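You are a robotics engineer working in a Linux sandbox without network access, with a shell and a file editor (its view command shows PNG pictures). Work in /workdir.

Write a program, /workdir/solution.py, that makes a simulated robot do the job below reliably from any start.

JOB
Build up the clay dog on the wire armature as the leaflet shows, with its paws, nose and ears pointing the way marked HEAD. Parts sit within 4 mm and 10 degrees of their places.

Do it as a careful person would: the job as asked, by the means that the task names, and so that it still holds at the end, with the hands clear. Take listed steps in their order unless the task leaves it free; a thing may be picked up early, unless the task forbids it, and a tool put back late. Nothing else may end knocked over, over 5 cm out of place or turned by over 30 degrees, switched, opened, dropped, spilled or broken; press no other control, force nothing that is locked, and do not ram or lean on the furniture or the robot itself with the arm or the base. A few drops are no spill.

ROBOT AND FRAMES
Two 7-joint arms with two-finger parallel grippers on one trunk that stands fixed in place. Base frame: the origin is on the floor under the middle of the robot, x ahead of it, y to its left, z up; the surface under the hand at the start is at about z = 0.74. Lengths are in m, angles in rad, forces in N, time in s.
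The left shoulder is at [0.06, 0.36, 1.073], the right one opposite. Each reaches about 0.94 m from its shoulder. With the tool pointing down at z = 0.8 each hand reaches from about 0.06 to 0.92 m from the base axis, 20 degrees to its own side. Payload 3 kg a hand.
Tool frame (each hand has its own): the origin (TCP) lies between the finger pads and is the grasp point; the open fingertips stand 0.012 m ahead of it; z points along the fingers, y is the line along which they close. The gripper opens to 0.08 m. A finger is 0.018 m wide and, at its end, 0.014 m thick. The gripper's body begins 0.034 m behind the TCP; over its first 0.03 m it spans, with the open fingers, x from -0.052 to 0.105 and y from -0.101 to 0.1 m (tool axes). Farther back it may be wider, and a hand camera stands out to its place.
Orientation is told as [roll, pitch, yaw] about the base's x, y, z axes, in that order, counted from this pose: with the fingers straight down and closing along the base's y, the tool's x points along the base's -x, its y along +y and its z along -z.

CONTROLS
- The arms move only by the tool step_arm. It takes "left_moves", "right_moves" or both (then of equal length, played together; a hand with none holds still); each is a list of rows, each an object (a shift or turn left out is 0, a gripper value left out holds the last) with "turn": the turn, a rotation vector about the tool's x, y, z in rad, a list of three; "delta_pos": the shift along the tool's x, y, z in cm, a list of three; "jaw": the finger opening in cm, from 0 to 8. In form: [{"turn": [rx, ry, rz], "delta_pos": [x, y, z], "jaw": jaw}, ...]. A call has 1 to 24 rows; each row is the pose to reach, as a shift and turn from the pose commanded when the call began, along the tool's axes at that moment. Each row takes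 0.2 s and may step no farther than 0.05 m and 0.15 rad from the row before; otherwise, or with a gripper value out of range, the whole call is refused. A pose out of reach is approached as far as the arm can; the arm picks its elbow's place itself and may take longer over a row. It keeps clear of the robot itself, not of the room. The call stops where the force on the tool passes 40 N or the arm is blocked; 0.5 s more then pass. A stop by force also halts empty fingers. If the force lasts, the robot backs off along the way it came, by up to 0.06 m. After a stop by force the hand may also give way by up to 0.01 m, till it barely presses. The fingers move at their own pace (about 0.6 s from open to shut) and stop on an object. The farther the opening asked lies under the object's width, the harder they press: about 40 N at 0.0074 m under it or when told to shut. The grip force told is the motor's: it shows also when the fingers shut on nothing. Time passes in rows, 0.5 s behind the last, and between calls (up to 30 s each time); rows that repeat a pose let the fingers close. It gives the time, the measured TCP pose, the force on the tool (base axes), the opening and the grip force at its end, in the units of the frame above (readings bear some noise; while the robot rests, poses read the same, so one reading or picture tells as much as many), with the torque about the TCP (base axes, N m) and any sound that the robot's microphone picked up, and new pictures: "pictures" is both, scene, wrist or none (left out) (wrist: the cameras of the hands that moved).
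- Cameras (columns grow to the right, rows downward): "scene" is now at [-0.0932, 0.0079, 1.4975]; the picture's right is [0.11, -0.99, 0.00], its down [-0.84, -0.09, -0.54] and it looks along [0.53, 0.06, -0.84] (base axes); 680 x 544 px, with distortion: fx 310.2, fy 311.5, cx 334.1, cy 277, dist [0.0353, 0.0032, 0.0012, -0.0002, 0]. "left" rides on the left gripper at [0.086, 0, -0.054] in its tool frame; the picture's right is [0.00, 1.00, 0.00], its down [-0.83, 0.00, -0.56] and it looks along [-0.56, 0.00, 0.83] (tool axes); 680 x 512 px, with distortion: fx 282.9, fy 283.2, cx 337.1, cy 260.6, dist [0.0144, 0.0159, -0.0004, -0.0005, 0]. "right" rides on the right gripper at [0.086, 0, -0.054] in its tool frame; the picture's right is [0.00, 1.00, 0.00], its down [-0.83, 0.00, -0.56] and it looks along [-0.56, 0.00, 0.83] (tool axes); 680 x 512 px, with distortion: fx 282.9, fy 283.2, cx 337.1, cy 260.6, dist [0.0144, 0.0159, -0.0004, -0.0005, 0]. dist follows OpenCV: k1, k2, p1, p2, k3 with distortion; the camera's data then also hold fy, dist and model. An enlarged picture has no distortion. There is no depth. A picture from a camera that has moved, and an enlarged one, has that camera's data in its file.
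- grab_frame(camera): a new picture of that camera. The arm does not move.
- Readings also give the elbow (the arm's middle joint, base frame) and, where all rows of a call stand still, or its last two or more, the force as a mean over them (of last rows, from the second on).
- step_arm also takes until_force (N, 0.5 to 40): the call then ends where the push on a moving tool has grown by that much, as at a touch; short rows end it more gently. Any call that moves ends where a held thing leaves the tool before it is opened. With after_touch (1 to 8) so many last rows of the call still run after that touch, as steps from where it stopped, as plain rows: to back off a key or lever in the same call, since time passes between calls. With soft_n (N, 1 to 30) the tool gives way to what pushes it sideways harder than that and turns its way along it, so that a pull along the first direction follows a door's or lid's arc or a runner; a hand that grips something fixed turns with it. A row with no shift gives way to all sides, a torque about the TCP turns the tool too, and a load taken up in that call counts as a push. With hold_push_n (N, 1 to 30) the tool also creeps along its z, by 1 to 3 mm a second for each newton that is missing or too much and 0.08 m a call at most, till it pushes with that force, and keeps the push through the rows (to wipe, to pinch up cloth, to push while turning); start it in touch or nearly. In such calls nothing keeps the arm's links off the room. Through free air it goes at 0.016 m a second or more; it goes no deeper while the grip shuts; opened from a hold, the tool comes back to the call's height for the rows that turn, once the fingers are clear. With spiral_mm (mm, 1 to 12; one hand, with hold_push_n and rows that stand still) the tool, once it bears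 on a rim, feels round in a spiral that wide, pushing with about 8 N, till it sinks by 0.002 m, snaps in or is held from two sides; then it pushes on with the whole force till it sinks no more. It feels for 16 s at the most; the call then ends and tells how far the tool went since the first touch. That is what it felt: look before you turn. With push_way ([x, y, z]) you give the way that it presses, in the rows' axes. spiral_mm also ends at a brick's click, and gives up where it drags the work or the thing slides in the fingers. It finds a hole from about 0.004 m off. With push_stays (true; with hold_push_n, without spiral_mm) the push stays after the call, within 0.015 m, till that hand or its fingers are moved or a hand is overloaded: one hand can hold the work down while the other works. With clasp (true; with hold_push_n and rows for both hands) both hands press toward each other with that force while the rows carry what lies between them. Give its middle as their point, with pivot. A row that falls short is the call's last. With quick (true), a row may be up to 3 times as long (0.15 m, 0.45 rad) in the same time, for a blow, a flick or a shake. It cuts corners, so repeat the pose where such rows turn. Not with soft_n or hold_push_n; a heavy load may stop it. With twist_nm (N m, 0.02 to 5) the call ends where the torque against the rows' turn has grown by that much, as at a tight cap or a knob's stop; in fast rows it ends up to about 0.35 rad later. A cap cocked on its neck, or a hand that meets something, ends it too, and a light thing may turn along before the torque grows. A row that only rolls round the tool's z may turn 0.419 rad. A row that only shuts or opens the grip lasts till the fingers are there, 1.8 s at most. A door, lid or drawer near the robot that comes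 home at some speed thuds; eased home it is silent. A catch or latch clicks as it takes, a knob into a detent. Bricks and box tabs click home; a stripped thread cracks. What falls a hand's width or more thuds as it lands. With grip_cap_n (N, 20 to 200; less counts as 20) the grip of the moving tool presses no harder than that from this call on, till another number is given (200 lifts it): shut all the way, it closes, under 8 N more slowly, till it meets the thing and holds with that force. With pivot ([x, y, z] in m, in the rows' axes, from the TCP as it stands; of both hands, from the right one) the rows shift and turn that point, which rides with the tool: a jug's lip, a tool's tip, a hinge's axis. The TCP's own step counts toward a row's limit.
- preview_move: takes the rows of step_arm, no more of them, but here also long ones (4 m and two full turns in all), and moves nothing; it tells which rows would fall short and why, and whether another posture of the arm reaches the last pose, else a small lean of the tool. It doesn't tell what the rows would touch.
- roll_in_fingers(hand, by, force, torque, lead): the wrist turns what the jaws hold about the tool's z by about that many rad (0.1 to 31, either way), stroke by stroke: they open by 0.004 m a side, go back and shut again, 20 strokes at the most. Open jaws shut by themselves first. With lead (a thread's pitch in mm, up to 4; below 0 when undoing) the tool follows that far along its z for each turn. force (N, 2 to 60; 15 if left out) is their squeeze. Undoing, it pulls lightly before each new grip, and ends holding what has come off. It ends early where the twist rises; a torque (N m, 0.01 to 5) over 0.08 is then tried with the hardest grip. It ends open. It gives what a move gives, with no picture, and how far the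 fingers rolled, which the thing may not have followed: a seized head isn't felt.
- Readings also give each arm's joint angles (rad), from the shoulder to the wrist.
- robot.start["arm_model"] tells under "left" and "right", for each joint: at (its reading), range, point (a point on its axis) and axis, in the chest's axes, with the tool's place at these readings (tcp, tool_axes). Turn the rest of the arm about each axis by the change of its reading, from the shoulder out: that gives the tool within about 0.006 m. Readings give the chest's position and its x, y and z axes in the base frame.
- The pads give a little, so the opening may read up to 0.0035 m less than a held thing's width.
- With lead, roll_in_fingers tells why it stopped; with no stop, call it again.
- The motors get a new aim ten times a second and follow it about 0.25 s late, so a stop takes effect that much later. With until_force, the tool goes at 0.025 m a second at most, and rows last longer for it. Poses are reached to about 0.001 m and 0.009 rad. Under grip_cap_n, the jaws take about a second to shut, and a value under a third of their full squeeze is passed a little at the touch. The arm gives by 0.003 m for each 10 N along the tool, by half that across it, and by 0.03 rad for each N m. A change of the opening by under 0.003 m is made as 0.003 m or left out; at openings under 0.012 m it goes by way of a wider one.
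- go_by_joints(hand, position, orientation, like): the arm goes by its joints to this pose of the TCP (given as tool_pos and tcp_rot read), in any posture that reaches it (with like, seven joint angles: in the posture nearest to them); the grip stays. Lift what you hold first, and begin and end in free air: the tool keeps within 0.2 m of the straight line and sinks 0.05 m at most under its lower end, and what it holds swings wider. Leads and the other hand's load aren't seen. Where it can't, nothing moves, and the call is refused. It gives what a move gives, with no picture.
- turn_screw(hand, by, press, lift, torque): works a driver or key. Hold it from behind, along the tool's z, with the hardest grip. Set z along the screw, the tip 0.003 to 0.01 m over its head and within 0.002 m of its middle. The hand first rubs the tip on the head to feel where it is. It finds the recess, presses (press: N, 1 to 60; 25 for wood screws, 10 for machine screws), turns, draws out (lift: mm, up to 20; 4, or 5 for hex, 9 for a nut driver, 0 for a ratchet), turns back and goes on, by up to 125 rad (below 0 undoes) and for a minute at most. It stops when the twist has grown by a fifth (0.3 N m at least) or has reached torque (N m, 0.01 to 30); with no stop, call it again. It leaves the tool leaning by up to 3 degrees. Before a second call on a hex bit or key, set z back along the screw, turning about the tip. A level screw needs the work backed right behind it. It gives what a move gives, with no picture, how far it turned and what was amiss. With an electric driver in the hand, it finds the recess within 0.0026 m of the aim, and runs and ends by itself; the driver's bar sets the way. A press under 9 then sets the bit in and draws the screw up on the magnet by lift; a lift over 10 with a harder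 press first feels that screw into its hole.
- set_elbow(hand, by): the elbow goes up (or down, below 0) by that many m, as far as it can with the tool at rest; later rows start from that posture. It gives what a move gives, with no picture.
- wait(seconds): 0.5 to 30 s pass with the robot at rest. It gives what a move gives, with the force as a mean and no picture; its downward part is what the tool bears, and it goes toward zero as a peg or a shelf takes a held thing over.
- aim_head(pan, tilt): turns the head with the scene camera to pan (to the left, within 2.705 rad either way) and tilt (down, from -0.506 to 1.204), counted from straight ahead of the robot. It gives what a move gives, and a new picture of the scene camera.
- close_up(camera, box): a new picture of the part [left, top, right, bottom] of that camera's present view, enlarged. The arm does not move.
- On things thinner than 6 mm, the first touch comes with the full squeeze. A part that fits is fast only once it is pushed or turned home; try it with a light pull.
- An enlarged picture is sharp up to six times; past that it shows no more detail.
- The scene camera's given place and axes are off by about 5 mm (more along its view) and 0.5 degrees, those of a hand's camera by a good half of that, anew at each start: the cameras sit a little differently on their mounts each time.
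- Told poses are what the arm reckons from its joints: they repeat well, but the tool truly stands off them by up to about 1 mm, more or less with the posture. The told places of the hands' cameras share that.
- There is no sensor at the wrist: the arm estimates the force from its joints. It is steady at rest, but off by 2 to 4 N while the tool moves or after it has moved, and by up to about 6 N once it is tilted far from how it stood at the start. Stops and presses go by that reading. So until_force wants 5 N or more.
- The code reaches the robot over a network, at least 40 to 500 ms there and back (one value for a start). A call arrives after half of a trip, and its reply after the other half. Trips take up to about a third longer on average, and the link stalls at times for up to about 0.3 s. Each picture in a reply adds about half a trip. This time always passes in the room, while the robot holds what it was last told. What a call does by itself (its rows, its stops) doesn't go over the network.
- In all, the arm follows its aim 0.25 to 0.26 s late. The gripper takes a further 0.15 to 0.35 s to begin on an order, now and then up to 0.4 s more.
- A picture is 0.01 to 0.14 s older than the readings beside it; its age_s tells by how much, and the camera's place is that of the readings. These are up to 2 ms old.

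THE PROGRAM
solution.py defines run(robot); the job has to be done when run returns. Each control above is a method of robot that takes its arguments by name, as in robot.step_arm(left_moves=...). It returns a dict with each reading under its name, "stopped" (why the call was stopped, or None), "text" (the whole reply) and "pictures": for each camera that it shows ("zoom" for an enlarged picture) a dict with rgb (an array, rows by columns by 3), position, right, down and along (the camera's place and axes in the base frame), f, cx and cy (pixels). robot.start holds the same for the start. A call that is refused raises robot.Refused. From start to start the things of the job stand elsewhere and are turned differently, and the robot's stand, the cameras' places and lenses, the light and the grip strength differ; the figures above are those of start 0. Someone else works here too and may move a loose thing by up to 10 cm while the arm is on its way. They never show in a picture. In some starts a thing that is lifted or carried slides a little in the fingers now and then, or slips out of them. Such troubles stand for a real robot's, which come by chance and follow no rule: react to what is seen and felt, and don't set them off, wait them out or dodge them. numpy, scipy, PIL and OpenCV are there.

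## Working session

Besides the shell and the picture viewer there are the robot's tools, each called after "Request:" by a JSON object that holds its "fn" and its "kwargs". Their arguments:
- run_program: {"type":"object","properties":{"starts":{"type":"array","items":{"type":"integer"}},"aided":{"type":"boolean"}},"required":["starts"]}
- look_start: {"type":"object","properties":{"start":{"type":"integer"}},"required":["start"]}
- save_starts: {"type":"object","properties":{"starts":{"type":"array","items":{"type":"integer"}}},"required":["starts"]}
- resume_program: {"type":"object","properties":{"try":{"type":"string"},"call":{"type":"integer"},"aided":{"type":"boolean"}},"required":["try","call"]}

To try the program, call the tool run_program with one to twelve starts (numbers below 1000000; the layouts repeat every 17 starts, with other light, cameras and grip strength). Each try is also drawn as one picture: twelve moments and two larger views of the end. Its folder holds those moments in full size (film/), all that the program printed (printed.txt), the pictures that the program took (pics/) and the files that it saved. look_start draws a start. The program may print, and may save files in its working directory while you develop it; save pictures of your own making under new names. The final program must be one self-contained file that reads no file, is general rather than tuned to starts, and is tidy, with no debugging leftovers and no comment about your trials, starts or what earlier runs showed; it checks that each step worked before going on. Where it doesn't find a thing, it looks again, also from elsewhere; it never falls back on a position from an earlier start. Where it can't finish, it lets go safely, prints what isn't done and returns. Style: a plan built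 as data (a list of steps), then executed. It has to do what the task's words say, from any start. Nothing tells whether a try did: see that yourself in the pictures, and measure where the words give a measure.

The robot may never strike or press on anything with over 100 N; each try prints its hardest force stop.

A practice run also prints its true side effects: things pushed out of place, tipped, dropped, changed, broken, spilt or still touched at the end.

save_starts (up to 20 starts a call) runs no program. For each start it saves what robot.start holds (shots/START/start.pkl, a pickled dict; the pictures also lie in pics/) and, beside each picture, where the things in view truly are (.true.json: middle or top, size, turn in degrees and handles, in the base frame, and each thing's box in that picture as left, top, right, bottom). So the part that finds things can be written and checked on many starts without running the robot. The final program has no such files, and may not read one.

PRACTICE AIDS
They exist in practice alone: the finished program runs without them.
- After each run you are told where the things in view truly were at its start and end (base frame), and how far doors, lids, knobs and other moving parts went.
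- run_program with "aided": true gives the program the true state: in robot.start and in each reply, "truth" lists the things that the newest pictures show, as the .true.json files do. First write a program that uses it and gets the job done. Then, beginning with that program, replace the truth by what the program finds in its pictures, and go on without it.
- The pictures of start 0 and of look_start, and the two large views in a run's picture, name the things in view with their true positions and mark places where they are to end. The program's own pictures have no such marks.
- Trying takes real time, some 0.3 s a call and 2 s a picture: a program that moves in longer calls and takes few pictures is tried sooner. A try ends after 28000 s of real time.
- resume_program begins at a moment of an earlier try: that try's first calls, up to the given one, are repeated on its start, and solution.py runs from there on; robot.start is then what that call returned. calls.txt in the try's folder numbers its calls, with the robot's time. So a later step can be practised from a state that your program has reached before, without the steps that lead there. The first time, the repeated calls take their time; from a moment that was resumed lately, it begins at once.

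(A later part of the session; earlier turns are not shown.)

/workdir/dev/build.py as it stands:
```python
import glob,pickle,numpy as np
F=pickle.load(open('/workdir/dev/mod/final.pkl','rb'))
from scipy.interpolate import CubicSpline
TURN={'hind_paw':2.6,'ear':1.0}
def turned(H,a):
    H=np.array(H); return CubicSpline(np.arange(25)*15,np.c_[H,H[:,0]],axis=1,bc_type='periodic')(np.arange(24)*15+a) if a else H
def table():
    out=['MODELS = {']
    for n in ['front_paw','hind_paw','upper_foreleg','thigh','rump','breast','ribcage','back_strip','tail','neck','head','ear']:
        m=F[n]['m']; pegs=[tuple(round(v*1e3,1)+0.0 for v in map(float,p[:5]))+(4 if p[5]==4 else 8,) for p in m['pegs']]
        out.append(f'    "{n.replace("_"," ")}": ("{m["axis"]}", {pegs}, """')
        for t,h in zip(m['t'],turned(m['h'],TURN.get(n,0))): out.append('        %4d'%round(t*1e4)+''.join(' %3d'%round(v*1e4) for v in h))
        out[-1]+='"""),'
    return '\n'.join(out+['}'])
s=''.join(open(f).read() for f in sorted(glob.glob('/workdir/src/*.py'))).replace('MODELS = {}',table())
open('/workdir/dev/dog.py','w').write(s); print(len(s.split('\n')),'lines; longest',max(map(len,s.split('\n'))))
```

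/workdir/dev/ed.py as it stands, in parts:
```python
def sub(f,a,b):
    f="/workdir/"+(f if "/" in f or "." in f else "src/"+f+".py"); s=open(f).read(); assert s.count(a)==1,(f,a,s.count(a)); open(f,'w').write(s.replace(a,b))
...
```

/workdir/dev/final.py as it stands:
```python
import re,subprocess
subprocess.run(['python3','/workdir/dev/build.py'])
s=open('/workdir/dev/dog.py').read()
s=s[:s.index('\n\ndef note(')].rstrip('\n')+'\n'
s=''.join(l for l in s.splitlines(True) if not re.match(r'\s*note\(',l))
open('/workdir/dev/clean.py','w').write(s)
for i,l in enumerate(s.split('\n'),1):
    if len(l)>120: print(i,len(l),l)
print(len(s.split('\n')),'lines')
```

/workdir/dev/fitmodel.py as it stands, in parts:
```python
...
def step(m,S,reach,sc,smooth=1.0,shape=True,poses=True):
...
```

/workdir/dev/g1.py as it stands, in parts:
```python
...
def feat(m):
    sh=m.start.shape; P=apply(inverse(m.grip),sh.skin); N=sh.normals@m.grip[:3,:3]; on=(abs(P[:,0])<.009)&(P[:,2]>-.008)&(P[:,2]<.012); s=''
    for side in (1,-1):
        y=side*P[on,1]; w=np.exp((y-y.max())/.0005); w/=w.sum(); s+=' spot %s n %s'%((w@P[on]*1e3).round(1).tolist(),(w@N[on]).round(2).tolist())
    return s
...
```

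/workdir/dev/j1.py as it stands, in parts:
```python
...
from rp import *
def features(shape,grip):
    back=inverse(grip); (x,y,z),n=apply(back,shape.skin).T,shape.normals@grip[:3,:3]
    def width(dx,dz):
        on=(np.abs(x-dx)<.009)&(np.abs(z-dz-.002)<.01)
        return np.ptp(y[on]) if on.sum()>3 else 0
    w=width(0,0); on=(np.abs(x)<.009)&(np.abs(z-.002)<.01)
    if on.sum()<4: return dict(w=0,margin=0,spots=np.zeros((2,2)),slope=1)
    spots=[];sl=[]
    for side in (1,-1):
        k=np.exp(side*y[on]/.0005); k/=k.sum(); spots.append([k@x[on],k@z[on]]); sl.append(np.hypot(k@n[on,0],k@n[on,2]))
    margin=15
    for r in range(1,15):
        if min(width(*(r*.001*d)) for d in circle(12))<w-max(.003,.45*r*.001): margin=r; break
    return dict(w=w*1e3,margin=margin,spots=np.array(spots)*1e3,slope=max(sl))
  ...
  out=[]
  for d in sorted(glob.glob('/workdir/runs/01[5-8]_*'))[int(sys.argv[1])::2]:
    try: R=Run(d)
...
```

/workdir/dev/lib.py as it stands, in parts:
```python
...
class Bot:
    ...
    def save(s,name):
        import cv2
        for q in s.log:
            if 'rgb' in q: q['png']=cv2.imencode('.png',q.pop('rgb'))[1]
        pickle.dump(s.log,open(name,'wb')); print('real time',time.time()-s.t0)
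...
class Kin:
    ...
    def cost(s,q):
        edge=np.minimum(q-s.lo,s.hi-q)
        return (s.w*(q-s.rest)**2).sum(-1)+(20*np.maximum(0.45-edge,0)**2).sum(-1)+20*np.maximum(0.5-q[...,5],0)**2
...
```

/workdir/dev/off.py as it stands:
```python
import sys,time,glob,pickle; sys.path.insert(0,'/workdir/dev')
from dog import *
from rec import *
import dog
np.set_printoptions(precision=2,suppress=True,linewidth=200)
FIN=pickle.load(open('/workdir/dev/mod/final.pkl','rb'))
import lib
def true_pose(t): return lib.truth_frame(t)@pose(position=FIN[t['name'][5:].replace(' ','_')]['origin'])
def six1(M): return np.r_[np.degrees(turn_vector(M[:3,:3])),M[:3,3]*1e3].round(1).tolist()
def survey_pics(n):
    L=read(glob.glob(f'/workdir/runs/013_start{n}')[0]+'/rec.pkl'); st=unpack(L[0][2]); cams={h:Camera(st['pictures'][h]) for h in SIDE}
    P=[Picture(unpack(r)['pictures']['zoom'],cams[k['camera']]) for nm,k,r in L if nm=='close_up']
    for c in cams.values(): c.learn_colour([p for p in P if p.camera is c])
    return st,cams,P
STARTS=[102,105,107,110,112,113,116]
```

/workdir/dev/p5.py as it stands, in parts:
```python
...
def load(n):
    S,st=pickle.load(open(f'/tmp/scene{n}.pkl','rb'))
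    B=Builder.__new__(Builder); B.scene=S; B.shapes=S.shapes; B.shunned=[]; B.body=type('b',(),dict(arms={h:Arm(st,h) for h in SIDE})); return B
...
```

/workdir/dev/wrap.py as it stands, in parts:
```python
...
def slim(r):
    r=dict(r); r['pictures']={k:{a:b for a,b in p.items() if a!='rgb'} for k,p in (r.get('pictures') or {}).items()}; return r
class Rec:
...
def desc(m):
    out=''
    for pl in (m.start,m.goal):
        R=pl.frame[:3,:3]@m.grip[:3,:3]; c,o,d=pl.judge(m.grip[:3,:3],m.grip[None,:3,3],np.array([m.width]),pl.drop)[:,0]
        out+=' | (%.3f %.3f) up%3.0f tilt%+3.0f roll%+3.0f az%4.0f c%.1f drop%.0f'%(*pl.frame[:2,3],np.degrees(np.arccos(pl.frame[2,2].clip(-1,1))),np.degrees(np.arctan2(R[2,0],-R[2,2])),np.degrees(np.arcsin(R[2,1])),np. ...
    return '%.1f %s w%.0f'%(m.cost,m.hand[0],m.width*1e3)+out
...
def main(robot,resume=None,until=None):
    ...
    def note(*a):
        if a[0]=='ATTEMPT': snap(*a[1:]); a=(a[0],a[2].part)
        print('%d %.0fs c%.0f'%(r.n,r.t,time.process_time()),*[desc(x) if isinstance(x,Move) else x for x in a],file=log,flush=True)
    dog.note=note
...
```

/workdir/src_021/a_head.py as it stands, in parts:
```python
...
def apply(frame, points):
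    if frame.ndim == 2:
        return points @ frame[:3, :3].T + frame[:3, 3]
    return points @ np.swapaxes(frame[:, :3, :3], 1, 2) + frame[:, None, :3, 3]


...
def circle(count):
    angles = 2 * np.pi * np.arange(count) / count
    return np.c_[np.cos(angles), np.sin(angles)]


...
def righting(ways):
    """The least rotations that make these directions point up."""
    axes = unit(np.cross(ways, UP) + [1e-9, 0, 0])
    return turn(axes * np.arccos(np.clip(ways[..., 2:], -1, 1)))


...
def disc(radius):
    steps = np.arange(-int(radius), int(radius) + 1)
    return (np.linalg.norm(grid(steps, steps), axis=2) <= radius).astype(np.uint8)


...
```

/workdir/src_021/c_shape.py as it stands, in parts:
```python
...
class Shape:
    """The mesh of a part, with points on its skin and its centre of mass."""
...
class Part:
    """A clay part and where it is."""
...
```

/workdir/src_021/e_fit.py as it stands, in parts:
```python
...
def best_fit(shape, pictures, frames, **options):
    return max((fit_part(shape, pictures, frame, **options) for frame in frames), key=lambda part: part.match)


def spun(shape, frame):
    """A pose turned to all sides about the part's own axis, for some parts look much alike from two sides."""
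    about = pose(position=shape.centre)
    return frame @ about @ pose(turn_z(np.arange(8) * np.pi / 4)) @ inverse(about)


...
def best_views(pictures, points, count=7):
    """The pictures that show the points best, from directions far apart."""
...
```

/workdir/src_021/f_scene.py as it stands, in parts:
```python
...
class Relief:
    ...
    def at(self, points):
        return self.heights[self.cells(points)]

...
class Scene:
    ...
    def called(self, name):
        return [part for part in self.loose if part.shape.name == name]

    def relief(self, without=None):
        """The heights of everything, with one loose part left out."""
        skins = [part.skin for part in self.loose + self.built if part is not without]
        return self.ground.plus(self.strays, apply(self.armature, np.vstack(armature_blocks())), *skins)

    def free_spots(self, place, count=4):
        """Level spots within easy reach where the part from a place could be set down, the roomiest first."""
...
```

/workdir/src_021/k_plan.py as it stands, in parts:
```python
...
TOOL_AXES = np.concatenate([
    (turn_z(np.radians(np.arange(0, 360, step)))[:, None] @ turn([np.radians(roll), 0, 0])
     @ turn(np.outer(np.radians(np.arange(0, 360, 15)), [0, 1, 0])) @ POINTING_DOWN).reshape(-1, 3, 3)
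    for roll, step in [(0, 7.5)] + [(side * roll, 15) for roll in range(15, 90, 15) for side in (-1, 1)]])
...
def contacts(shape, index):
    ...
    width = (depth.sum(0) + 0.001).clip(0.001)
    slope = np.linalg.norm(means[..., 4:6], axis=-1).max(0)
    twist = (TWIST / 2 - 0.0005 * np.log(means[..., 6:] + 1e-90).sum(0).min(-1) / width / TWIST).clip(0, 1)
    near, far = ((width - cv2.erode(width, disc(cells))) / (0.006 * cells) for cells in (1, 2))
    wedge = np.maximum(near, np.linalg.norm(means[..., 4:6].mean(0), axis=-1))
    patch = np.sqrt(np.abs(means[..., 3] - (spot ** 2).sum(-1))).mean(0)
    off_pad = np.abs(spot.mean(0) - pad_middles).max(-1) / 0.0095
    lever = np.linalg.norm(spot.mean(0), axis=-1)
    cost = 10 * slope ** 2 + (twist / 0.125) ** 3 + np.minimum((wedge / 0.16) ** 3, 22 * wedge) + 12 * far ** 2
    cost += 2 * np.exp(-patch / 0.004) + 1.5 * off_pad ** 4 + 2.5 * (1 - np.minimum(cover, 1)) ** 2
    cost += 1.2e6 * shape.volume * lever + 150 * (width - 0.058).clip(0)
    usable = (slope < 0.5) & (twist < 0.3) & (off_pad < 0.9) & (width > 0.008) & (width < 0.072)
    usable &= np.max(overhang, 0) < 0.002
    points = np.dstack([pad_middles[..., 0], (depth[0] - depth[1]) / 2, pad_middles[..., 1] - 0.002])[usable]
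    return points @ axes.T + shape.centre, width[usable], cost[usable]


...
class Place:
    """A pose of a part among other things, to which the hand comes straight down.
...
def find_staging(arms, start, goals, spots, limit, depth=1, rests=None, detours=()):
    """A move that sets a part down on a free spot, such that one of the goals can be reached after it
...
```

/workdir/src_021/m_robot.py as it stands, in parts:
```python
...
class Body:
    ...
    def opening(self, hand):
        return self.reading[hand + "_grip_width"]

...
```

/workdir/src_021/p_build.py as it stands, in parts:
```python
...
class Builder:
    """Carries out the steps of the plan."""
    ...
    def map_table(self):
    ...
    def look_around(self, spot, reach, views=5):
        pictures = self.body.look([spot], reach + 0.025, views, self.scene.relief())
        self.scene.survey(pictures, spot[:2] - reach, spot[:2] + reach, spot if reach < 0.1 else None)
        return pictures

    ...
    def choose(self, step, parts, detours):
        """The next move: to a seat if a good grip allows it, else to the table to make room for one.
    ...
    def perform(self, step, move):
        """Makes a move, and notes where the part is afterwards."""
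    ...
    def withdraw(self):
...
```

```bash
cd /workdir/dev && cp -r ../src ../src_022base 2>/dev/null; cat ed.py; cat > j4.py <<'EOF'
"""re-plan the moves whose grips were sloped"""
from j2 import *
import time
lo=float(sys.argv[2]) if len(sys.argv)>2 else .2
rows=[r for r in D if r['slope']>=lo][int(sys.argv[1])::2]
for r in rows:
    R=Run('/workdir/runs/'+r['run']); B=R.at(r['n']); S=B.scene; shp=B.shapes[r['name']]
    if R.step.part!=r['name']: continue
    c=S.called(r['name']); p=Part(shp,r['part'])
    if c: S.loose.remove(min(c,key=lambda q:np.linalg.norm(q.centre-p.centre)))
    S.loose.append(p); t=time.time()
    old='%s %d %s %s up%d t%d r%d c%.0f m%d s%.2f'%(r['run'][-3:],r['n'],r['name'][:9],r['kind'][:2],r['up'],r['tilt'],r['roll'],r['cost'],r['margin'],r['slope'])
    try:
        m=B.choose(R.step,[p],[]); f=features(m.start.shape,m.grip); d=wrap.desc(m).split('|'); g=lambda s:' '.join(re.findall(r'up *\d+|tilt *\S+|roll *\S+|drop\d+',s)).replace('tilt','t').replace('roll','r')
        print(old,'->','se' if m.goal.entry else 'st',d[0],g(d[1]),'|',g(d[2]),'m%d s%.2f'%(f['margin'],f['slope']),'%.0fs'%(time.time()-t),flush=True)
    except Trouble as e: print(old,'->',e,flush=True)
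EOF
python3 - <<'EOF'
from ed import *
sub('k_plan','cost = 10 * slope ** 2 + (twist / 0.125) ** 3','cost = (slope / 0.18) ** 3 + (twist / 0.125) ** 3')
EOF
python3 final.py; export OMP_NUM_THREADS=1 OPENBLAS_NUM_THREADS=1; (timeout 570 python3 j4.py 0 > j4_0.txt 2>&1 &) ; timeout 570 python3 j4.py 1 > j4_1.txt 2>&1; sleep 5; sort -k3,3 j4_0.txt j4_1.txt
```

```text
def sub(f,a,b):
    f="/workdir/"+(f if "/" in f or "." in f else "src/"+f+".py"); s=open(f).read(); assert s.count(a)==1,(f,a,s.count(a)); open(f,'w').write(s.replace(a,b))
def cut(f,a,b,new):
    f="/workdir/"+(f if "/" in f or "." in f else "src/"+f+".py"); s=open(f).read(); i=s.index(a); j=s.index(b,i) if b else len(s); open(f,'w').write(s[:i]+new+s[j:])
1907 lines; longest 127
1895 lines
648
648
122 1283 back stri se up8 t-6 r5 c4 m5 s0.21 -> se 4.7 r w27  up  8 t+24 r +5 drop0 | up  0 t+30 r +0 drop1 m11 s0.09 2s
137 1074 back stri st up1 t30 r-1 c14 m4 s0.36 -> se 3.1 l w27  up  2 t-15 r -2 drop0 | up  0 t-15 r +0 drop0 m7 s0.12 1s
155 1082 back stri se up9 t-15 r6 c15 m6 s0.40 -> se 22.0 l w26  up  9 t-15 r +6 drop0 | up  0 t-15 r+15 drop0 m5 s0.34 5s
172 1515 back stri se up10 t-15 r5 c15 m6 s0.40 -> se 22.0 l w26  up 10 t-15 r +5 drop0 | up  0 t-15 r+15 drop0 m5 s0.34 5s
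119 1116 breast se up0 t15 r0 c3 m15 s0.23 -> se 2.6 l w51  up  0 t+30 r +0 drop0 | up  0 t+30 r +0 drop0 m15 s0.12 4s
127 914 breast se up0 t15 r0 c3 m15 s0.21 -> se 3.8 l w51  up  0 t+15 r -0 drop0 | up  0 t+15 r +0 drop0 m15 s0.15 3s
147 1020 breast se up0 t-15 r0 c5 m14 s0.30 -> se 5.0 l w62  up  0 t +0 r +0 drop0 | up  0 t +0 r +0 drop0 m15 s0.19 5s
122 1559 ear se up99 t54 r3 c13 m4 s0.40 -> se 10.7 r w15  up 99 t -9 r -4 drop0 | up  0 t+90 r +0 drop2 m6 s0.17 2s
136 1516 ear se up100 t55 r-4 c13 m5 s0.24 -> se 12.1 r w15  up100 t-10 r -4 drop0 | up  0 t+90 r +0 drop2 m6 s0.17 4s
136 1610 ear st up1 t30 r1 c8 m6 s0.28 -> st 10.3 l w15  up  1 t+16 r -0 drop0 | up  0 t+15 r +0 drop0 m8 s0.25 25s
147 1666 ear se up1 t0 r0 c8 m6 s0.38 -> se 11.4 l w16  up  0 t -0 r +0 drop0 | up  0 t +0 r +0 drop0 m6 s0.24 10s
159 1428 ear se up1 t-14 r1 c7 m8 s0.22 -> se 2.2 l w16  up  1 t +0 r +1 drop0 | up  0 t +0 r +0 drop0 m9 s0.11 1s
170 2487 ear se up100 t55 r6 c21 m4 s0.37 -> st 5.5 r w15  up100 t+20 r +1 drop0 | up 97 t+23 r -7 drop3 m10 s0.12 14s
173 1410 ear se up99 t54 r8 c21 m5 s0.37 -> st 3.5 l w15  up 99 t +6 r -1 drop0 | up 97 t +8 r -7 drop3 m9 s0.10 12s
181 1472 ear se up1 t16 r-15 c9 m7 s0.30 -> se 10.8 l w13  up  1 t-15 r +1 drop0 | up  0 t-15 r +0 drop0 m6 s0.21 10s
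185 1637 ear se up2 t32 r1 c11 m5 s0.41 -> st 10.8 l w13  up  2 t+14 r +1 drop0 | up  0 t+15 r +0 drop0 m7 s0.24 11s
124 268 front paw st up0 t-15 r-15 c7 m7 s0.22 -> st 2.1 l w16  up  0 t-15 r +0 drop0 | up  0 t-15 r +0 drop0 m15 s0.07 18s
185 337 front paw st up90 t-3 r-3 c11 m9 s0.46 -> st 13.3 l w11  up 90 t-16 r+11 drop0 | up 90 t-15 r+11 drop0 m5 s0.26 12s
144 1212 head st up95 t14 r-6 c4 m10 s0.26 -> st 5.4 r w62  up 95 t +4 r +4 drop0 | up 95 t +3 r +6 drop0 m4 s0.13 36s
131 417 hind paw se up66 t-6 r10 c7 m7 s0.32 -> se 8.6 r w25  up 66 t-21 r +0 drop0 | up  0 t+45 r +0 drop7 m12 s0.14 0s
174 418 hind paw se up0 t30 r15 c9 m6 s0.22 -> st 1.1 r w15  up  0 t-15 r +0 drop0 | up  0 t-15 r +0 drop0 m15 s0.04 22s
181 415 hind paw se up0 t45 r0 c11 m5 s0.32 -> se 12.6 r w17  up  0 t+30 r-15 drop0 | up  0 t+30 r-15 drop5 m9 s0.23 9s
119 1418 neck se up95 t50 r0 c6 m7 s0.22 -> se 6.1 l w35  up 95 t+48 r -8 drop0 | up  0 t-45 r+15 drop0 m10 s0.07 1s
119 1601 neck st up95 t50 r2 c6 m7 s0.27 -> st 7.3 l w34  up 95 t+51 r -4 drop0 | up  0 t-45 r-15 drop1 m9 s0.14 9s
167 1101 neck se up0 t0 r0 c3 m12 s0.22 -> se 4.1 l w32  up  0 t +0 r -0 drop0 | up  0 t +0 r +0 drop0 m11 s0.17 2s
182 1160 neck se up95 t36 r-5 c8 m15 s0.20 -> se 7.9 r w35  up 95 t+36 r -5 drop0 | up  0 t-60 r-15 drop0 m14 s0.12 1s
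162 1148 ribcage se up1 t14 r15 c8 m11 s0.23 -> se 4.6 r w49  up  1 t -1 r+14 drop0 | up  0 t +0 r+15 drop0 m15 s0.05 6s
122 980 thigh se up0 t15 r0 c5 m6 s0.47 -> se 6.2 r w24  up  0 t +0 r +0 drop0 | up  0 t +0 r +0 drop15 m12 s0.05 2s
124 1018 thigh st up179 t-30 r-1 c11 m5 s0.34 -> st 6.9 l w16  up180 t+60 r +0 drop0 | up 90 t-30 r-14 drop0 m11 s0.14 6s
124 1046 thigh st up179 t60 r1 c9 m4 s0.38 -> st 7.4 l w16  up178 t+61 r +1 drop0 | up 92 t-28 r-13 drop0 m10 s0.16 3s
124 846 thigh st up180 t-15 r0 c6 m4 s0.39 -> st 10.9 r w40  up180 t-15 r -0 drop0 | up180 t-15 r +0 drop0 m6 s0.27 19s
141 811 thigh st up180 t-15 r0 c7 m7 s0.32 -> st 8.9 r w40  up180 t-15 r -0 drop0 | up180 t-15 r +0 drop0 m9 s0.25 16s
147 705 thigh st up87 t-25 r-9 c21 m4 s0.22 -> st 23.7 r w51  up 87 t-10 r -9 drop0 | up 85 t -5 r -7 drop0 m4 s0.22 10s
147 765 thigh st up79 t3 r-1 c3 m7 s0.23 -> st 3.6 r w52  up 79 t +3 r +1 drop0 | up 80 t -1 r -0 drop0 m7 s0.19 20s
162 829 thigh st up86 t38 r8 c8 m5 s0.26 -> st 13.7 r w51  up 86 t+24 r +8 drop0 | up 80 t-15 r +5 drop5 m5 s0.20 13s
169 747 thigh st up79 t9 r-6 c18 m5 s0.47 -> st 1.5 l w11  up  0 t+15 r -0 drop0 | up  0 t+15 r +0 drop0 m15 s0.07 25s
175 922 thigh st up180 t-15 r0 c7 m9 s0.31 -> st 8.9 r w40  up180 t-15 r +0 drop0 | up180 t-15 r +0 drop0 m9 s0.25 16s
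131 608 upper for se up0 t30 r0 c3 m10 s0.22 -> se 3.6 l w31  up  0 t+15 r -0 drop0 | up  0 t+15 r +0 drop5 m10 s0.06 3s
131 667 upper for se up0 t30 r0 c3 m10 s0.21 -> se 3.7 l w31  up  0 t+15 r -0 drop0 | up  0 t+15 r +0 drop5 m10 s0.06 3s
137 546 upper for st up86 t-26 r1 c14 m7 s0.22 -> st 9.0 l w30  up 86 t +4 r +2 drop0 | up 86 t +4 r +7 drop0 m6 s0.20 15s
155 547 upper for st up86 t38 r14 c10 m6 s0.32 -> st 12.0 l w29  up 86 t+34 r -7 drop0 | up 88 t+32 r -7 drop2 m7 s0.15 23s
155 607 upper for se up85 t51 r-14 c14 m6 s0.33 -> st 13.3 r w30  up 85 t+40 r +6 drop0 | up  0 t-45 r +0 drop0 m11 s0.20 15s
162 623 upper for st up83 t8 r-7 c6 m7 s0.22 -> st 10.7 r w31  up 83 t+53 r -7 drop0 | up  0 t-30 r +0 drop0 m7 s0.06 14s
162 684 upper for se up83 t38 r-7 c8 m6 s0.28 -> se 10.1 l w31  up 83 t+38 r -7 drop0 | up  0 t-45 r +0 drop0 m8 s0.06 3s
168 621 upper for st up85 t5 r-7 c8 m7 s0.22 -> st 9.2 l w31  up 85 t +5 r -7 drop0 | up 84 t +6 r -4 drop0 m7 s0.22 20s
168 681 upper for st up85 t-27 r-8 c13 m7 s0.23 -> st 8.9 l w32  up 85 t+33 r -8 drop0 | up 84 t+34 r -5 drop0 m7 s0.22 13s
171 593 upper for st up86 t-26 r1 c14 m9 s0.22 -> st 9.0 l w30  up 86 t +4 r +2 drop0 | up 86 t +4 r +7 drop0 m6 s0.20 23s
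172 669 upper for st up86 t38 r14 c10 m6 s0.32 -> st 12.0 l w29  up 86 t+34 r -6 drop0 | up 88 t+32 r -7 drop2 m7 s0.15 20s
172 728 upper for st up83 t22 r-1 c7 m5 s0.37 -> st 12.0 r w25  up 83 t+22 r -1 drop0 | up 83 t+22 r +0 drop0 m7 s0.30 23s
172 789 upper for se up83 t38 r0 c8 m7 s0.27 -> se 11.4 l w23  up 83 t+23 r -0 drop0 | up  0 t-60 r +0 drop0 m11 s0.26 2s
185 700 upper for st up85 t5 r-7 c8 m7 s0.23 -> st 9.2 l w31  up 85 t +5 r -7 drop0 | up 84 t +6 r -4 drop0 m7 s0.22 17s
185 761 upper for se up85 t-25 r10 c10 m6 s0.32 -> se 11.0 r w30  up 85 t-25 r -5 drop0 | up  0 t+60 r +0 drop0 m10 s0.12 4s
```

```bash
cd /workdir && for s in 192 194 196 200; do echo == $s; cat runs/021_start$s/printed.txt; done; python3 - <<'EOF'
import re
for s in (192,194,196,200):
    L=[l.split() for l in open(f'/workdir/runs/021_start{s}/calls.txt') if re.match(r'\d+ ',l)]
    seq=''.join({'step_arm':'s','wait':'w','close_up':'c','go_by_joints':'g'}[l[3]] for l in L)
    out=[]
    for m in re.finditer(r'sc(s+w[sw]*)',seq): out.append((int(L[m.start()+1][0]),m[1]))
    print(s,[(n,p) for n,p in out if p not in('ssswss','ssswsss')])
EOF
head -n 5 runs/021_start192/calls.txt; ls runs/021_start192/pics | head -n 6
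```

```text
== 192
Trying again, as the left hand did not get there: out of reach.
Trying again, as the thigh slipped.
Trying again, as the fingers missed the ribcage.
The dog is built.
== 194
Trying again, as the neck slipped.
The dog is built.
== 196
Trying again, as the thigh slipped.
Trying again, as the left arm was stopped on its way: stopped (left hand): the held thing left the tool; the commanded pose is now the measured one.
Stopped, as the thigh was not found. Not done: thigh, rump, breast, ribcage, back strip, tail, neck, head, ear.
== 200
Trying again, as the thigh slipped.
Trying again, as the thigh slipped.
Trying again, as the breast slipped.
The dog is built.
192 [(895, 'ssswssswss'), (1198, 'ssswsws'), (1614, 'ssswsswss'), (1727, 'ssswsswss')]
194 [(471, 'ssswsswss'), (502, 'ssswsswss'), (929, 'ssswsswss'), (1398, 'ssswssswss')]
196 [(307, 'ssswsswss'), (595, 'ssswsswss'), (832, 'ssswsswss'), (896, 'ssswssswss'), (1479, 'ssswsswss')]
200 [(754, 'ssswsswss'), (848, 'ssswssswss'), (1051, 'ssswssswss')]
1 1.7 s step_arm
2 3.7 s step_arm
3 5.6 s go_by_joints
4 8.8 s go_by_joints
5 11.3 s go_by_joints
000_left.json
000_left.png
000_right.json
000_right.png
000_scene.json
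000_scene.png
```

```bash
cd /workdir && python3 - <<'EOF'
from PIL import Image, ImageDraw
import glob
W,H=400,300
items=[(192,895),(196,896),(200,754),(200,848)]
sheet=Image.new('RGB',(4*W,3*H))
for k,(s,n) in enumerate(items):
    F=sorted(glob.glob(f'runs/021_start{s}/pics/*_zoom.png'),key=lambda f:int(f.split('/')[-1].split('_')[0]))
    L=[l.split() for l in open(f'runs/021_start{s}/calls.txt')]
    cs=[int(l[0]) for l in L if l[3]=='close_up']; i=cs.index(n)
    for row,j in enumerate((i-1,i,i+1)):
        im=Image.open(F[j]).convert('RGB').resize((W,H)); ImageDraw.Draw(im).text((5,5),f'{s} {cs[j]}',fill=(255,255,0)); sheet.paste(im,(k*W,row*H))
sheet.save('v/slips021.png')
EOF
```

```text
(no output)
```

View /workdir/v/slips021.png

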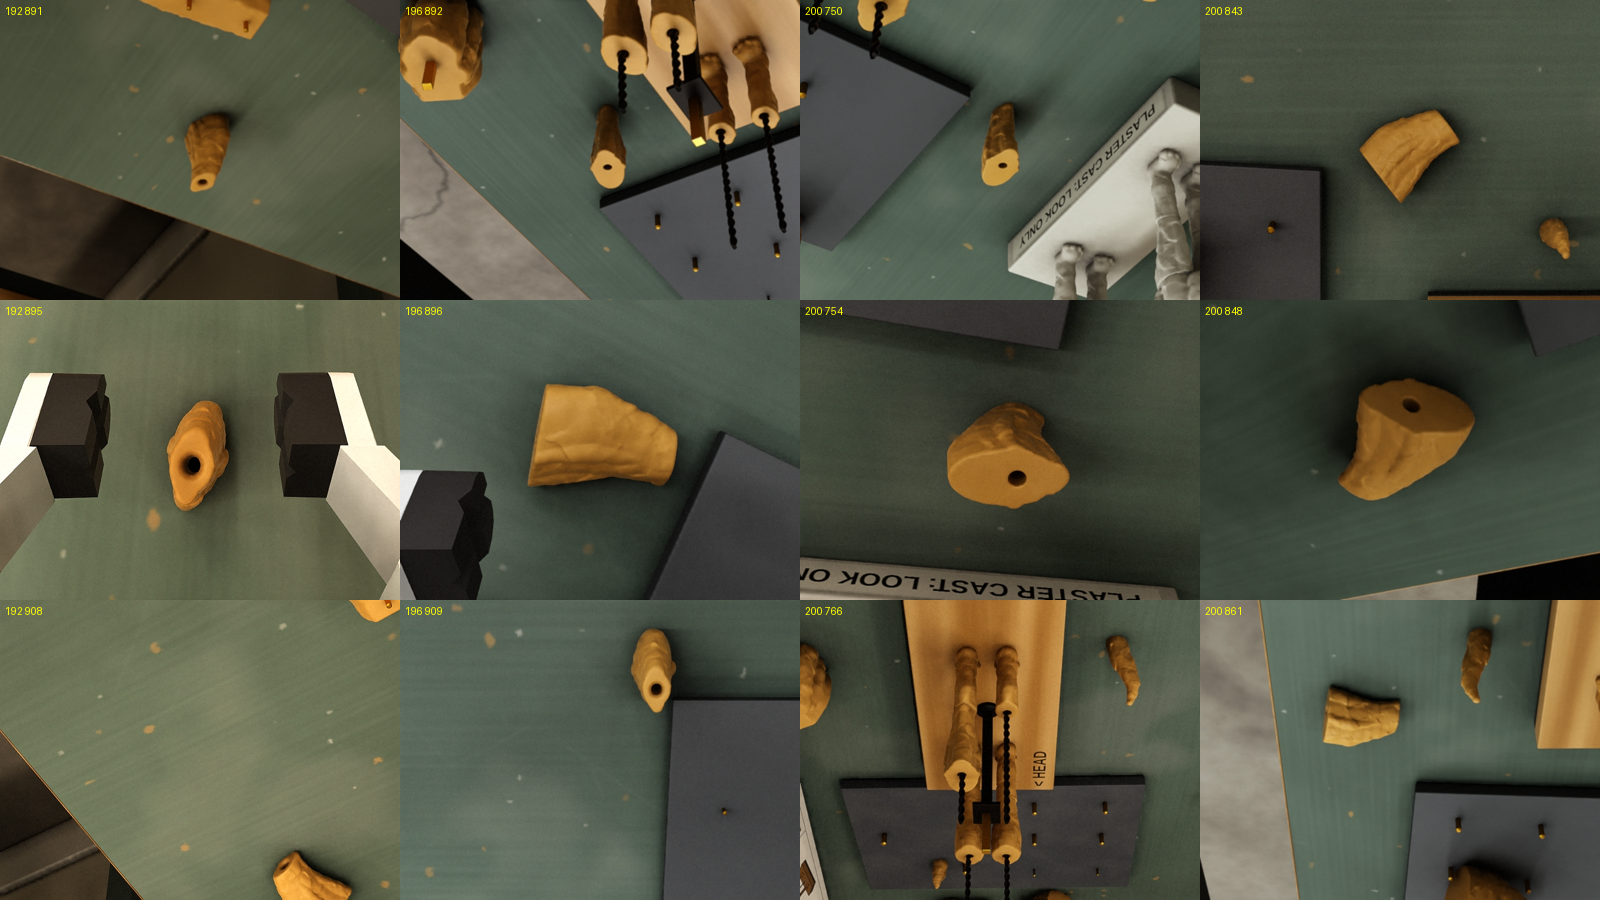

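```bash
cd /workdir && sed -n '/^def contacts/,/^def alike/p' src/k_plan.py; python3 - <<'EOF'
import sys; sys.path.insert(0,'/workdir/dev')
from off import *
for n in ('thigh','upper foreleg','neck','hind paw','front paw','ear','tail','head'):
    s=Shape(n); print(n,round(s.volume*1e6,1),[(np.round(r[2],2).tolist(),round(float(f),2)) for r,f in s.rests])
EOF
```

```text
def contacts(shape, index):
    """The best grips on a part with these tool axes: tool poses in its frame, widths and costs.

    A grip is good if the part gets no narrower between the pads when it slides or twists."""
    axes = TOOL_AXES[index]
    (x, y, z), normals = ((shape.skin - shape.centre) @ axes).T, shape.normals @ axes
    across, along = np.arange(x.min() - 0.006, x.max() + 0.006, 0.003), z.min() + np.arange(-0.012, 0.035, 0.003)
    pad_middles, means, overhang, cover = grid(across, along + 0.002), [], [], 0
    for side in (1, -1):
        on = side * normals[:, 1] > -0.1
        in_line, ahead = np.abs(x[on] - across[:, None]) < 0.009, z[on, None] - along
        weights = in_line * np.exp(side * y[on] / 0.0005)
        twisted = np.exp(side * TWIST * circle(6) @ [x, z] / 0.0005)
        values = np.vstack([np.ones(len(x)), side * y, x, z, x ** 2 + z ** 2, *normals.T[::2], twisted])[:, on]
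        on_pad = (np.abs(ahead - 0.002) < 0.01).astype(float)
        sums = np.stack([weights @ (value[:, None] * on_pad) for value in values], 2)
        cover = cover + in_line * np.abs(normals[on, 1]) @ on_pad / 250
        means.append(sums[..., 1:] / (sums[..., :1] + 1e-90))
        overhang.append(0.0005 * np.log((weights @ (ahead < -0.008) + 1e-90) / (sums[..., 0] + 1e-90)))
    means = np.array(means)
    depth, spot = means[..., 0], means[..., 1:3]
    width = (depth.sum(0) + 0.001).clip(0.001)
    slope = np.linalg.norm(means[..., 4:6], axis=-1).max(0)
    twist = (TWIST / 2 - 0.0005 * np.log(means[..., 6:] + 1e-90).sum(0).min(-1) / width / TWIST).clip(0, 1)
    near, far = ((width - cv2.erode(width, disc(cells))) / (0.006 * cells) for cells in (1, 2))
    wedge = np.maximum(near, np.linalg.norm(means[..., 4:6].mean(0), axis=-1))
    patch = np.sqrt(np.abs(means[..., 3] - (spot ** 2).sum(-1))).mean(0)
    off_pad = np.abs(spot.mean(0) - pad_middles).max(-1) / 0.0095
    lever = np.linalg.norm(spot.mean(0), axis=-1)
    cost = (slope / 0.18) ** 3 + (twist / 0.125) ** 3 + np.minimum((wedge / 0.16) ** 3, 22 * wedge) + 12 * far ** 2
    cost += 2 * np.exp(-patch / 0.004) + 1.5 * off_pad ** 4 + 2.5 * (1 - np.minimum(cover, 1)) ** 2
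    cost += 1.2e6 * shape.volume * lever + 150 * (width - 0.058).clip(0)
    usable = (slope < 0.5) & (twist < 0.3) & (off_pad < 0.9) & (width > 0.008) & (width < 0.072)
    usable &= np.max(overhang, 0) < 0.002
    points = np.dstack([pad_middles[..., 0], (depth[0] - depth[1]) / 2, pad_middles[..., 1] - 0.002])[usable]
    return points @ axes.T + shape.centre, width[usable], cost[usable]


def alike(first, second):
thigh 23.7 [([-0.25, -0.95, 0.18], 0.79), ([-0.26, 0.96, 0.14], 0.79), ([0.0, 0.0, -1.0], 0.51), ([0.0, 0.0, 1.0], 0.17), ([0.17, 0.98, 0.11], 0.22), ([0.33, -0.94, 0.09], 0.3)]
upper foreleg 17.2 [([-0.49, -0.87, 0.04], 0.79), ([-0.5, 0.86, 0.07], 0.79), ([0.0, 0.0, -1.0], 0.5), ([0.0, 0.0, 1.0], 0.26), ([0.5, -0.86, 0.12], 0.52), ([0.32, 0.94, 0.1], 0.35)]
neck 42.1 [([-0.75, -0.66, 0.05], 0.28), ([0.0, 0.0, 1.0], 0.68), ([0.25, -0.96, -0.12], 0.79), ([0.19, 0.98, -0.1], 0.79), ([0.97, 0.0, -0.26], 0.61)]
hind paw 13.1 [([-0.9, 0.39, -0.18], 0.19), ([0.09, -1.0, -0.0], 0.79), ([0.0, 0.0, -1.0], 0.28), ([0.0, 0.0, 1.0], 0.23), ([0.03, 1.0, -0.02], 0.79), ([0.24, -0.97, 0.03], 0.79)]
front paw 11.0 [([0.01, -1.0, -0.0], 0.79), ([0.0, 0.0, -1.0], 0.23), ([0.0, 0.0, 1.0], 0.3), ([0.01, 1.0, -0.02], 0.79)]
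ear 3.0 [([-0.91, -0.2, -0.36], 0.41), ([-0.47, -0.84, -0.27], 0.79), ([0.0, 0.0, 1.0], 0.57), ([0.5, -0.87, -0.08], 0.79), ([0.5, 0.86, -0.13], 0.79)]
tail 7.0 [([-0.5, -0.85, -0.17], 0.19), ([0.0, 0.0, 1.0], 0.19), ([0.4, 0.92, 0.02], 0.79), ([0.51, -0.86, 0.04], 0.79)]
head 38.3 [([-0.35, 0.0, -0.94], 0.42), ([-0.24, -0.97, -0.11], 0.7), ([-0.24, 0.96, -0.15], 0.72), ([-0.2, 0.98, -0.1], 0.7), ([0.0, -0.0, 1.0], 0.79), ([0.81, -0.01, -0.58], 0.4)]
```

```bash
cd /workdir/dev && cat > grips.py <<'EOF'
"""dev only: picks wedge-shaped parts again and again with varied grips and logs how they hold"""
import wrap,inspect as I,pickle,time,traceback
from wrap import *
src=I.getsource(dog.contacts.__wrapped__).replace('def contacts','def feat')
src=src[:src.index('    return points @')]+'''    apart=np.linalg.norm(spot[0]-spot[1],axis=-1); mean=np.linalg.norm(means[...,4:6].mean(0),axis=-1)
    rim=np.minimum(0.009-np.abs(spot[...,0]-pad_middles[...,0]),0.01-(spot[...,1]-pad_middles[...,1])).min(0)
    wide=(width-cv2.erode(width,disc(3)))/0.018
    F=np.dstack([slope,twist,near,far,wide,mean,patch,off_pad,cover,lever,apart,rim,width])[usable]
    return points @ axes.T + shape.centre, width[usable], cost[usable], F
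'''
exec(src,dog.__dict__); feat=dog.feat
NAMES='slope twist near far wide mean patch off_pad cover lever apart rim width'.split()
def features_of(shape,grip):
    i=int(np.argmax((TOOL_AXES*grip[:3,:3]).sum((1,2)))); P,W,C,F=feat(shape,i)
    if not len(P): return None
    k=np.linalg.norm(P-grip[:3,3],axis=1).argmin(); return dict(zip(NAMES,F[k]),c=C[k],off=np.linalg.norm(P[k]-grip[:3,3]))
def main(robot,cycles=22):
    r=Rec(robot); log=open('log.txt','w'); out=open('grips.pkl','wb'); lines=[]
    def note(*a):
        s=' '.join(str(desc(x) if isinstance(x,Move) else x) for x in a); lines.append(s); print(r.n,'%.0fs c%.0f'%(r.t,time.process_time()),s,file=log,flush=True)
    dog.note=note
    rng=np.random.default_rng(int(1e6*robot.start['pictures']['left']['f'])%2**31)
    W=dict(w=np.ones(8),seed=0)
    def contacts(shape,index):
        P,width,C,F=feat(shape,index); slope,twist,near,far,wide,mean,patch,off,cover,lever=F.T[:10]; wedge=np.maximum(near,mean)
        T=np.array([(slope/.2)**3,(twist/.125)**3,np.minimum((wedge/.16)**3,22*wedge),12*far**2,2*np.exp(-patch/.004),1.5*off**4,2.5*(1-np.minimum(cover,1))**2,1.2e6*shape.volume*lever])
        return P,width,W['w']@T+150*(width-.058).clip(0)
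    dog.contacts=contacts
    B=Builder(r); B.withdraw(); B.map_table(); S=B.scene; body=B.body
    measure=B.measure; got=[]
    def twice(hand,shape,grip):
        g=measure(hand,shape,grip); got.append((g,body.opening(hand)))
        if hard[0]: g=measure(hand,shape,g); got.append((g,body.opening(hand)))
        return g
    B.measure=twice; hard=[0]
    order=['thigh','upper foreleg','thigh','neck','upper foreleg','hind paw']; k0=rng.integers(6); done=0
    for block in range(12):
        name=order[(k0+block)%6]
        if not S.called(name): continue
        spot=min(S.called(name),key=lambda p:(p.frame[2,2]>.7)+np.linalg.norm(p.centre[:2]-[.42,0])).centre
        for k in range(6 if name in('thigh','upper foreleg') else 4):
            if done>=cycles: break
            try:
                part=None
                for reach in (.06,.16):
                    P=B.look_around(spot,reach); c=[p for p in S.called(name) if np.abs(p.centre-spot)[:2].max()<reach]
                    if c and reach>.1: spot=min(c,key=lambda p:np.linalg.norm(p.centre-spot)).centre; P=B.look_around(spot,.06); c=[p for p in S.called(name) if np.abs(p.centre-spot)[:2].max()<.06]
                    if c:
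                        q=min(c,key=lambda p:np.linalg.norm(p.centre-spot)); part=best_fit(q.shape,best_views(P,q.skin),spun(q.shape,q.frame)); S.loose[S.loose.index(q)]=part; break
                if part is None: note('lost',name); break
                shape=part.shape; spot=part.centre; start=Place(shape,part.frame,S.relief(part),B.shunned); up=part.frame[2,2]
                W['w']=np.exp(rng.normal(-.15,.7,8)); spots=S.free_spots(start); move=None
                upright=[x for x in shape.rests if x[0][2,2]>.9]; lying=[x for x in shape.rests if abs(x[0][2,2])<.7 and x[1]>.3]
                sides=[(s,.25) for s in righting(circle(12)@part.frame[:2,:3])]
                tries=[upright,[lying[rng.integers(len(lying))]],lying] if abs(up)<.7 and rng.random()<.8 else [[lying[rng.integers(len(lying))]],lying,sides]
                for rests in tries:
                    move=find_staging(body.arms,start,[],spots,15,rests=[(a,max(b,.25)) for a,b in rests])
                    if move: break
                if not move: note('no move',name); break
                f=features_of(shape,move.grip); hard[0]=abs(up)<.7 or up<0; got.clear(); lines.clear(); trouble=None; n=r.n
                try: B.perform(None,move); spot=apply(move.goal.frame,shape.centre)
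                except Trouble as t: trouble=str(t); note('TROUBLE',t)
                done+=1
                pickle.dump(dict(n=n,name=name,part=part.frame,goal=move.goal.frame,grip=move.grip,width=move.width,f=f,got=list(got),trouble=trouble,lines=list(lines),desc=desc(move)),out); out.flush()
            except Trouble as t: note('T',t)
            except Exception: note(traceback.format_exc()); break
    B.withdraw(); print('cycles',done,'calls',r.n)
EOF
cp /workdir/solution.py /workdir/dev/solution_021_backup.py
cat > /workdir/solution.py <<'EOF'
import sys; sys.path.insert(0,'/workdir/dev')
import grips
def run(robot): grips.main(robot)
EOF
export OMP_NUM_THREADS=1 OPENBLAS_NUM_THREADS=1; python3 -c "
import grips,pickle,numpy as np
D=pickle.load(open('grips0.pkl','rb')); r=D[5]; print(grips.features_of(grips.Shape(r['name']),r['grip']))
import time; s=grips.Shape('thigh'); t=time.time(); [grips.feat(s,i) for i in range(100)]; print(time.time()-t)
"
```

```text
{'slope': np.float64(0.1426121241278433), 'twist': np.float64(0.10063702193667845), 'near': np.float64(0.006586348857605395), 'far': np.float64(0.023268373822781078), 'wide': np.float64(0.118863157766086), 'mean': np.float64(0.11393545035680938), 'patch': np.float64(0.003888525579728042), 'off_pad': np.float64(0.35087386239136603), 'cover': np.float64(1.044719994143371), 'lever': np.float64(0.018726158557537335), 'apart': np.float64(0.0037770246366997293), 'rim': np.float64(0.004150254778941124), 'width': np.float64(0.025107869611708473), 'c': np.float64(2.4604816410517882), 'off': np.float64(0.0009468552017169232)}
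0.19197678565979004
```

```bash
cd /workdir && cat solution.py && cmp dev/solution_021_backup.py dev/clean_021.py && echo "backup of the clean program is intact" && diff dev/clean.py dev/clean_021.py; ls runs | tail -n 3; pgrep -af python | head
```

```text
import sys; sys.path.insert(0,'/workdir/dev')
import grips
def run(robot): grips.main(robot)
backup of the clean program is intact
1155c1155
<     cost = (slope / 0.18) ** 3 + (twist / 0.125) ** 3 + np.minimum((wedge / 0.16) ** 3, 22 * wedge) + 12 * far ** 2
---
>     cost = 10 * slope ** 2 + (twist / 0.125) ** 3 + np.minimum((wedge / 0.16) ** 3, 22 * wedge) + 12 * far ** 2
021_start200
021_start201
021_start203
```

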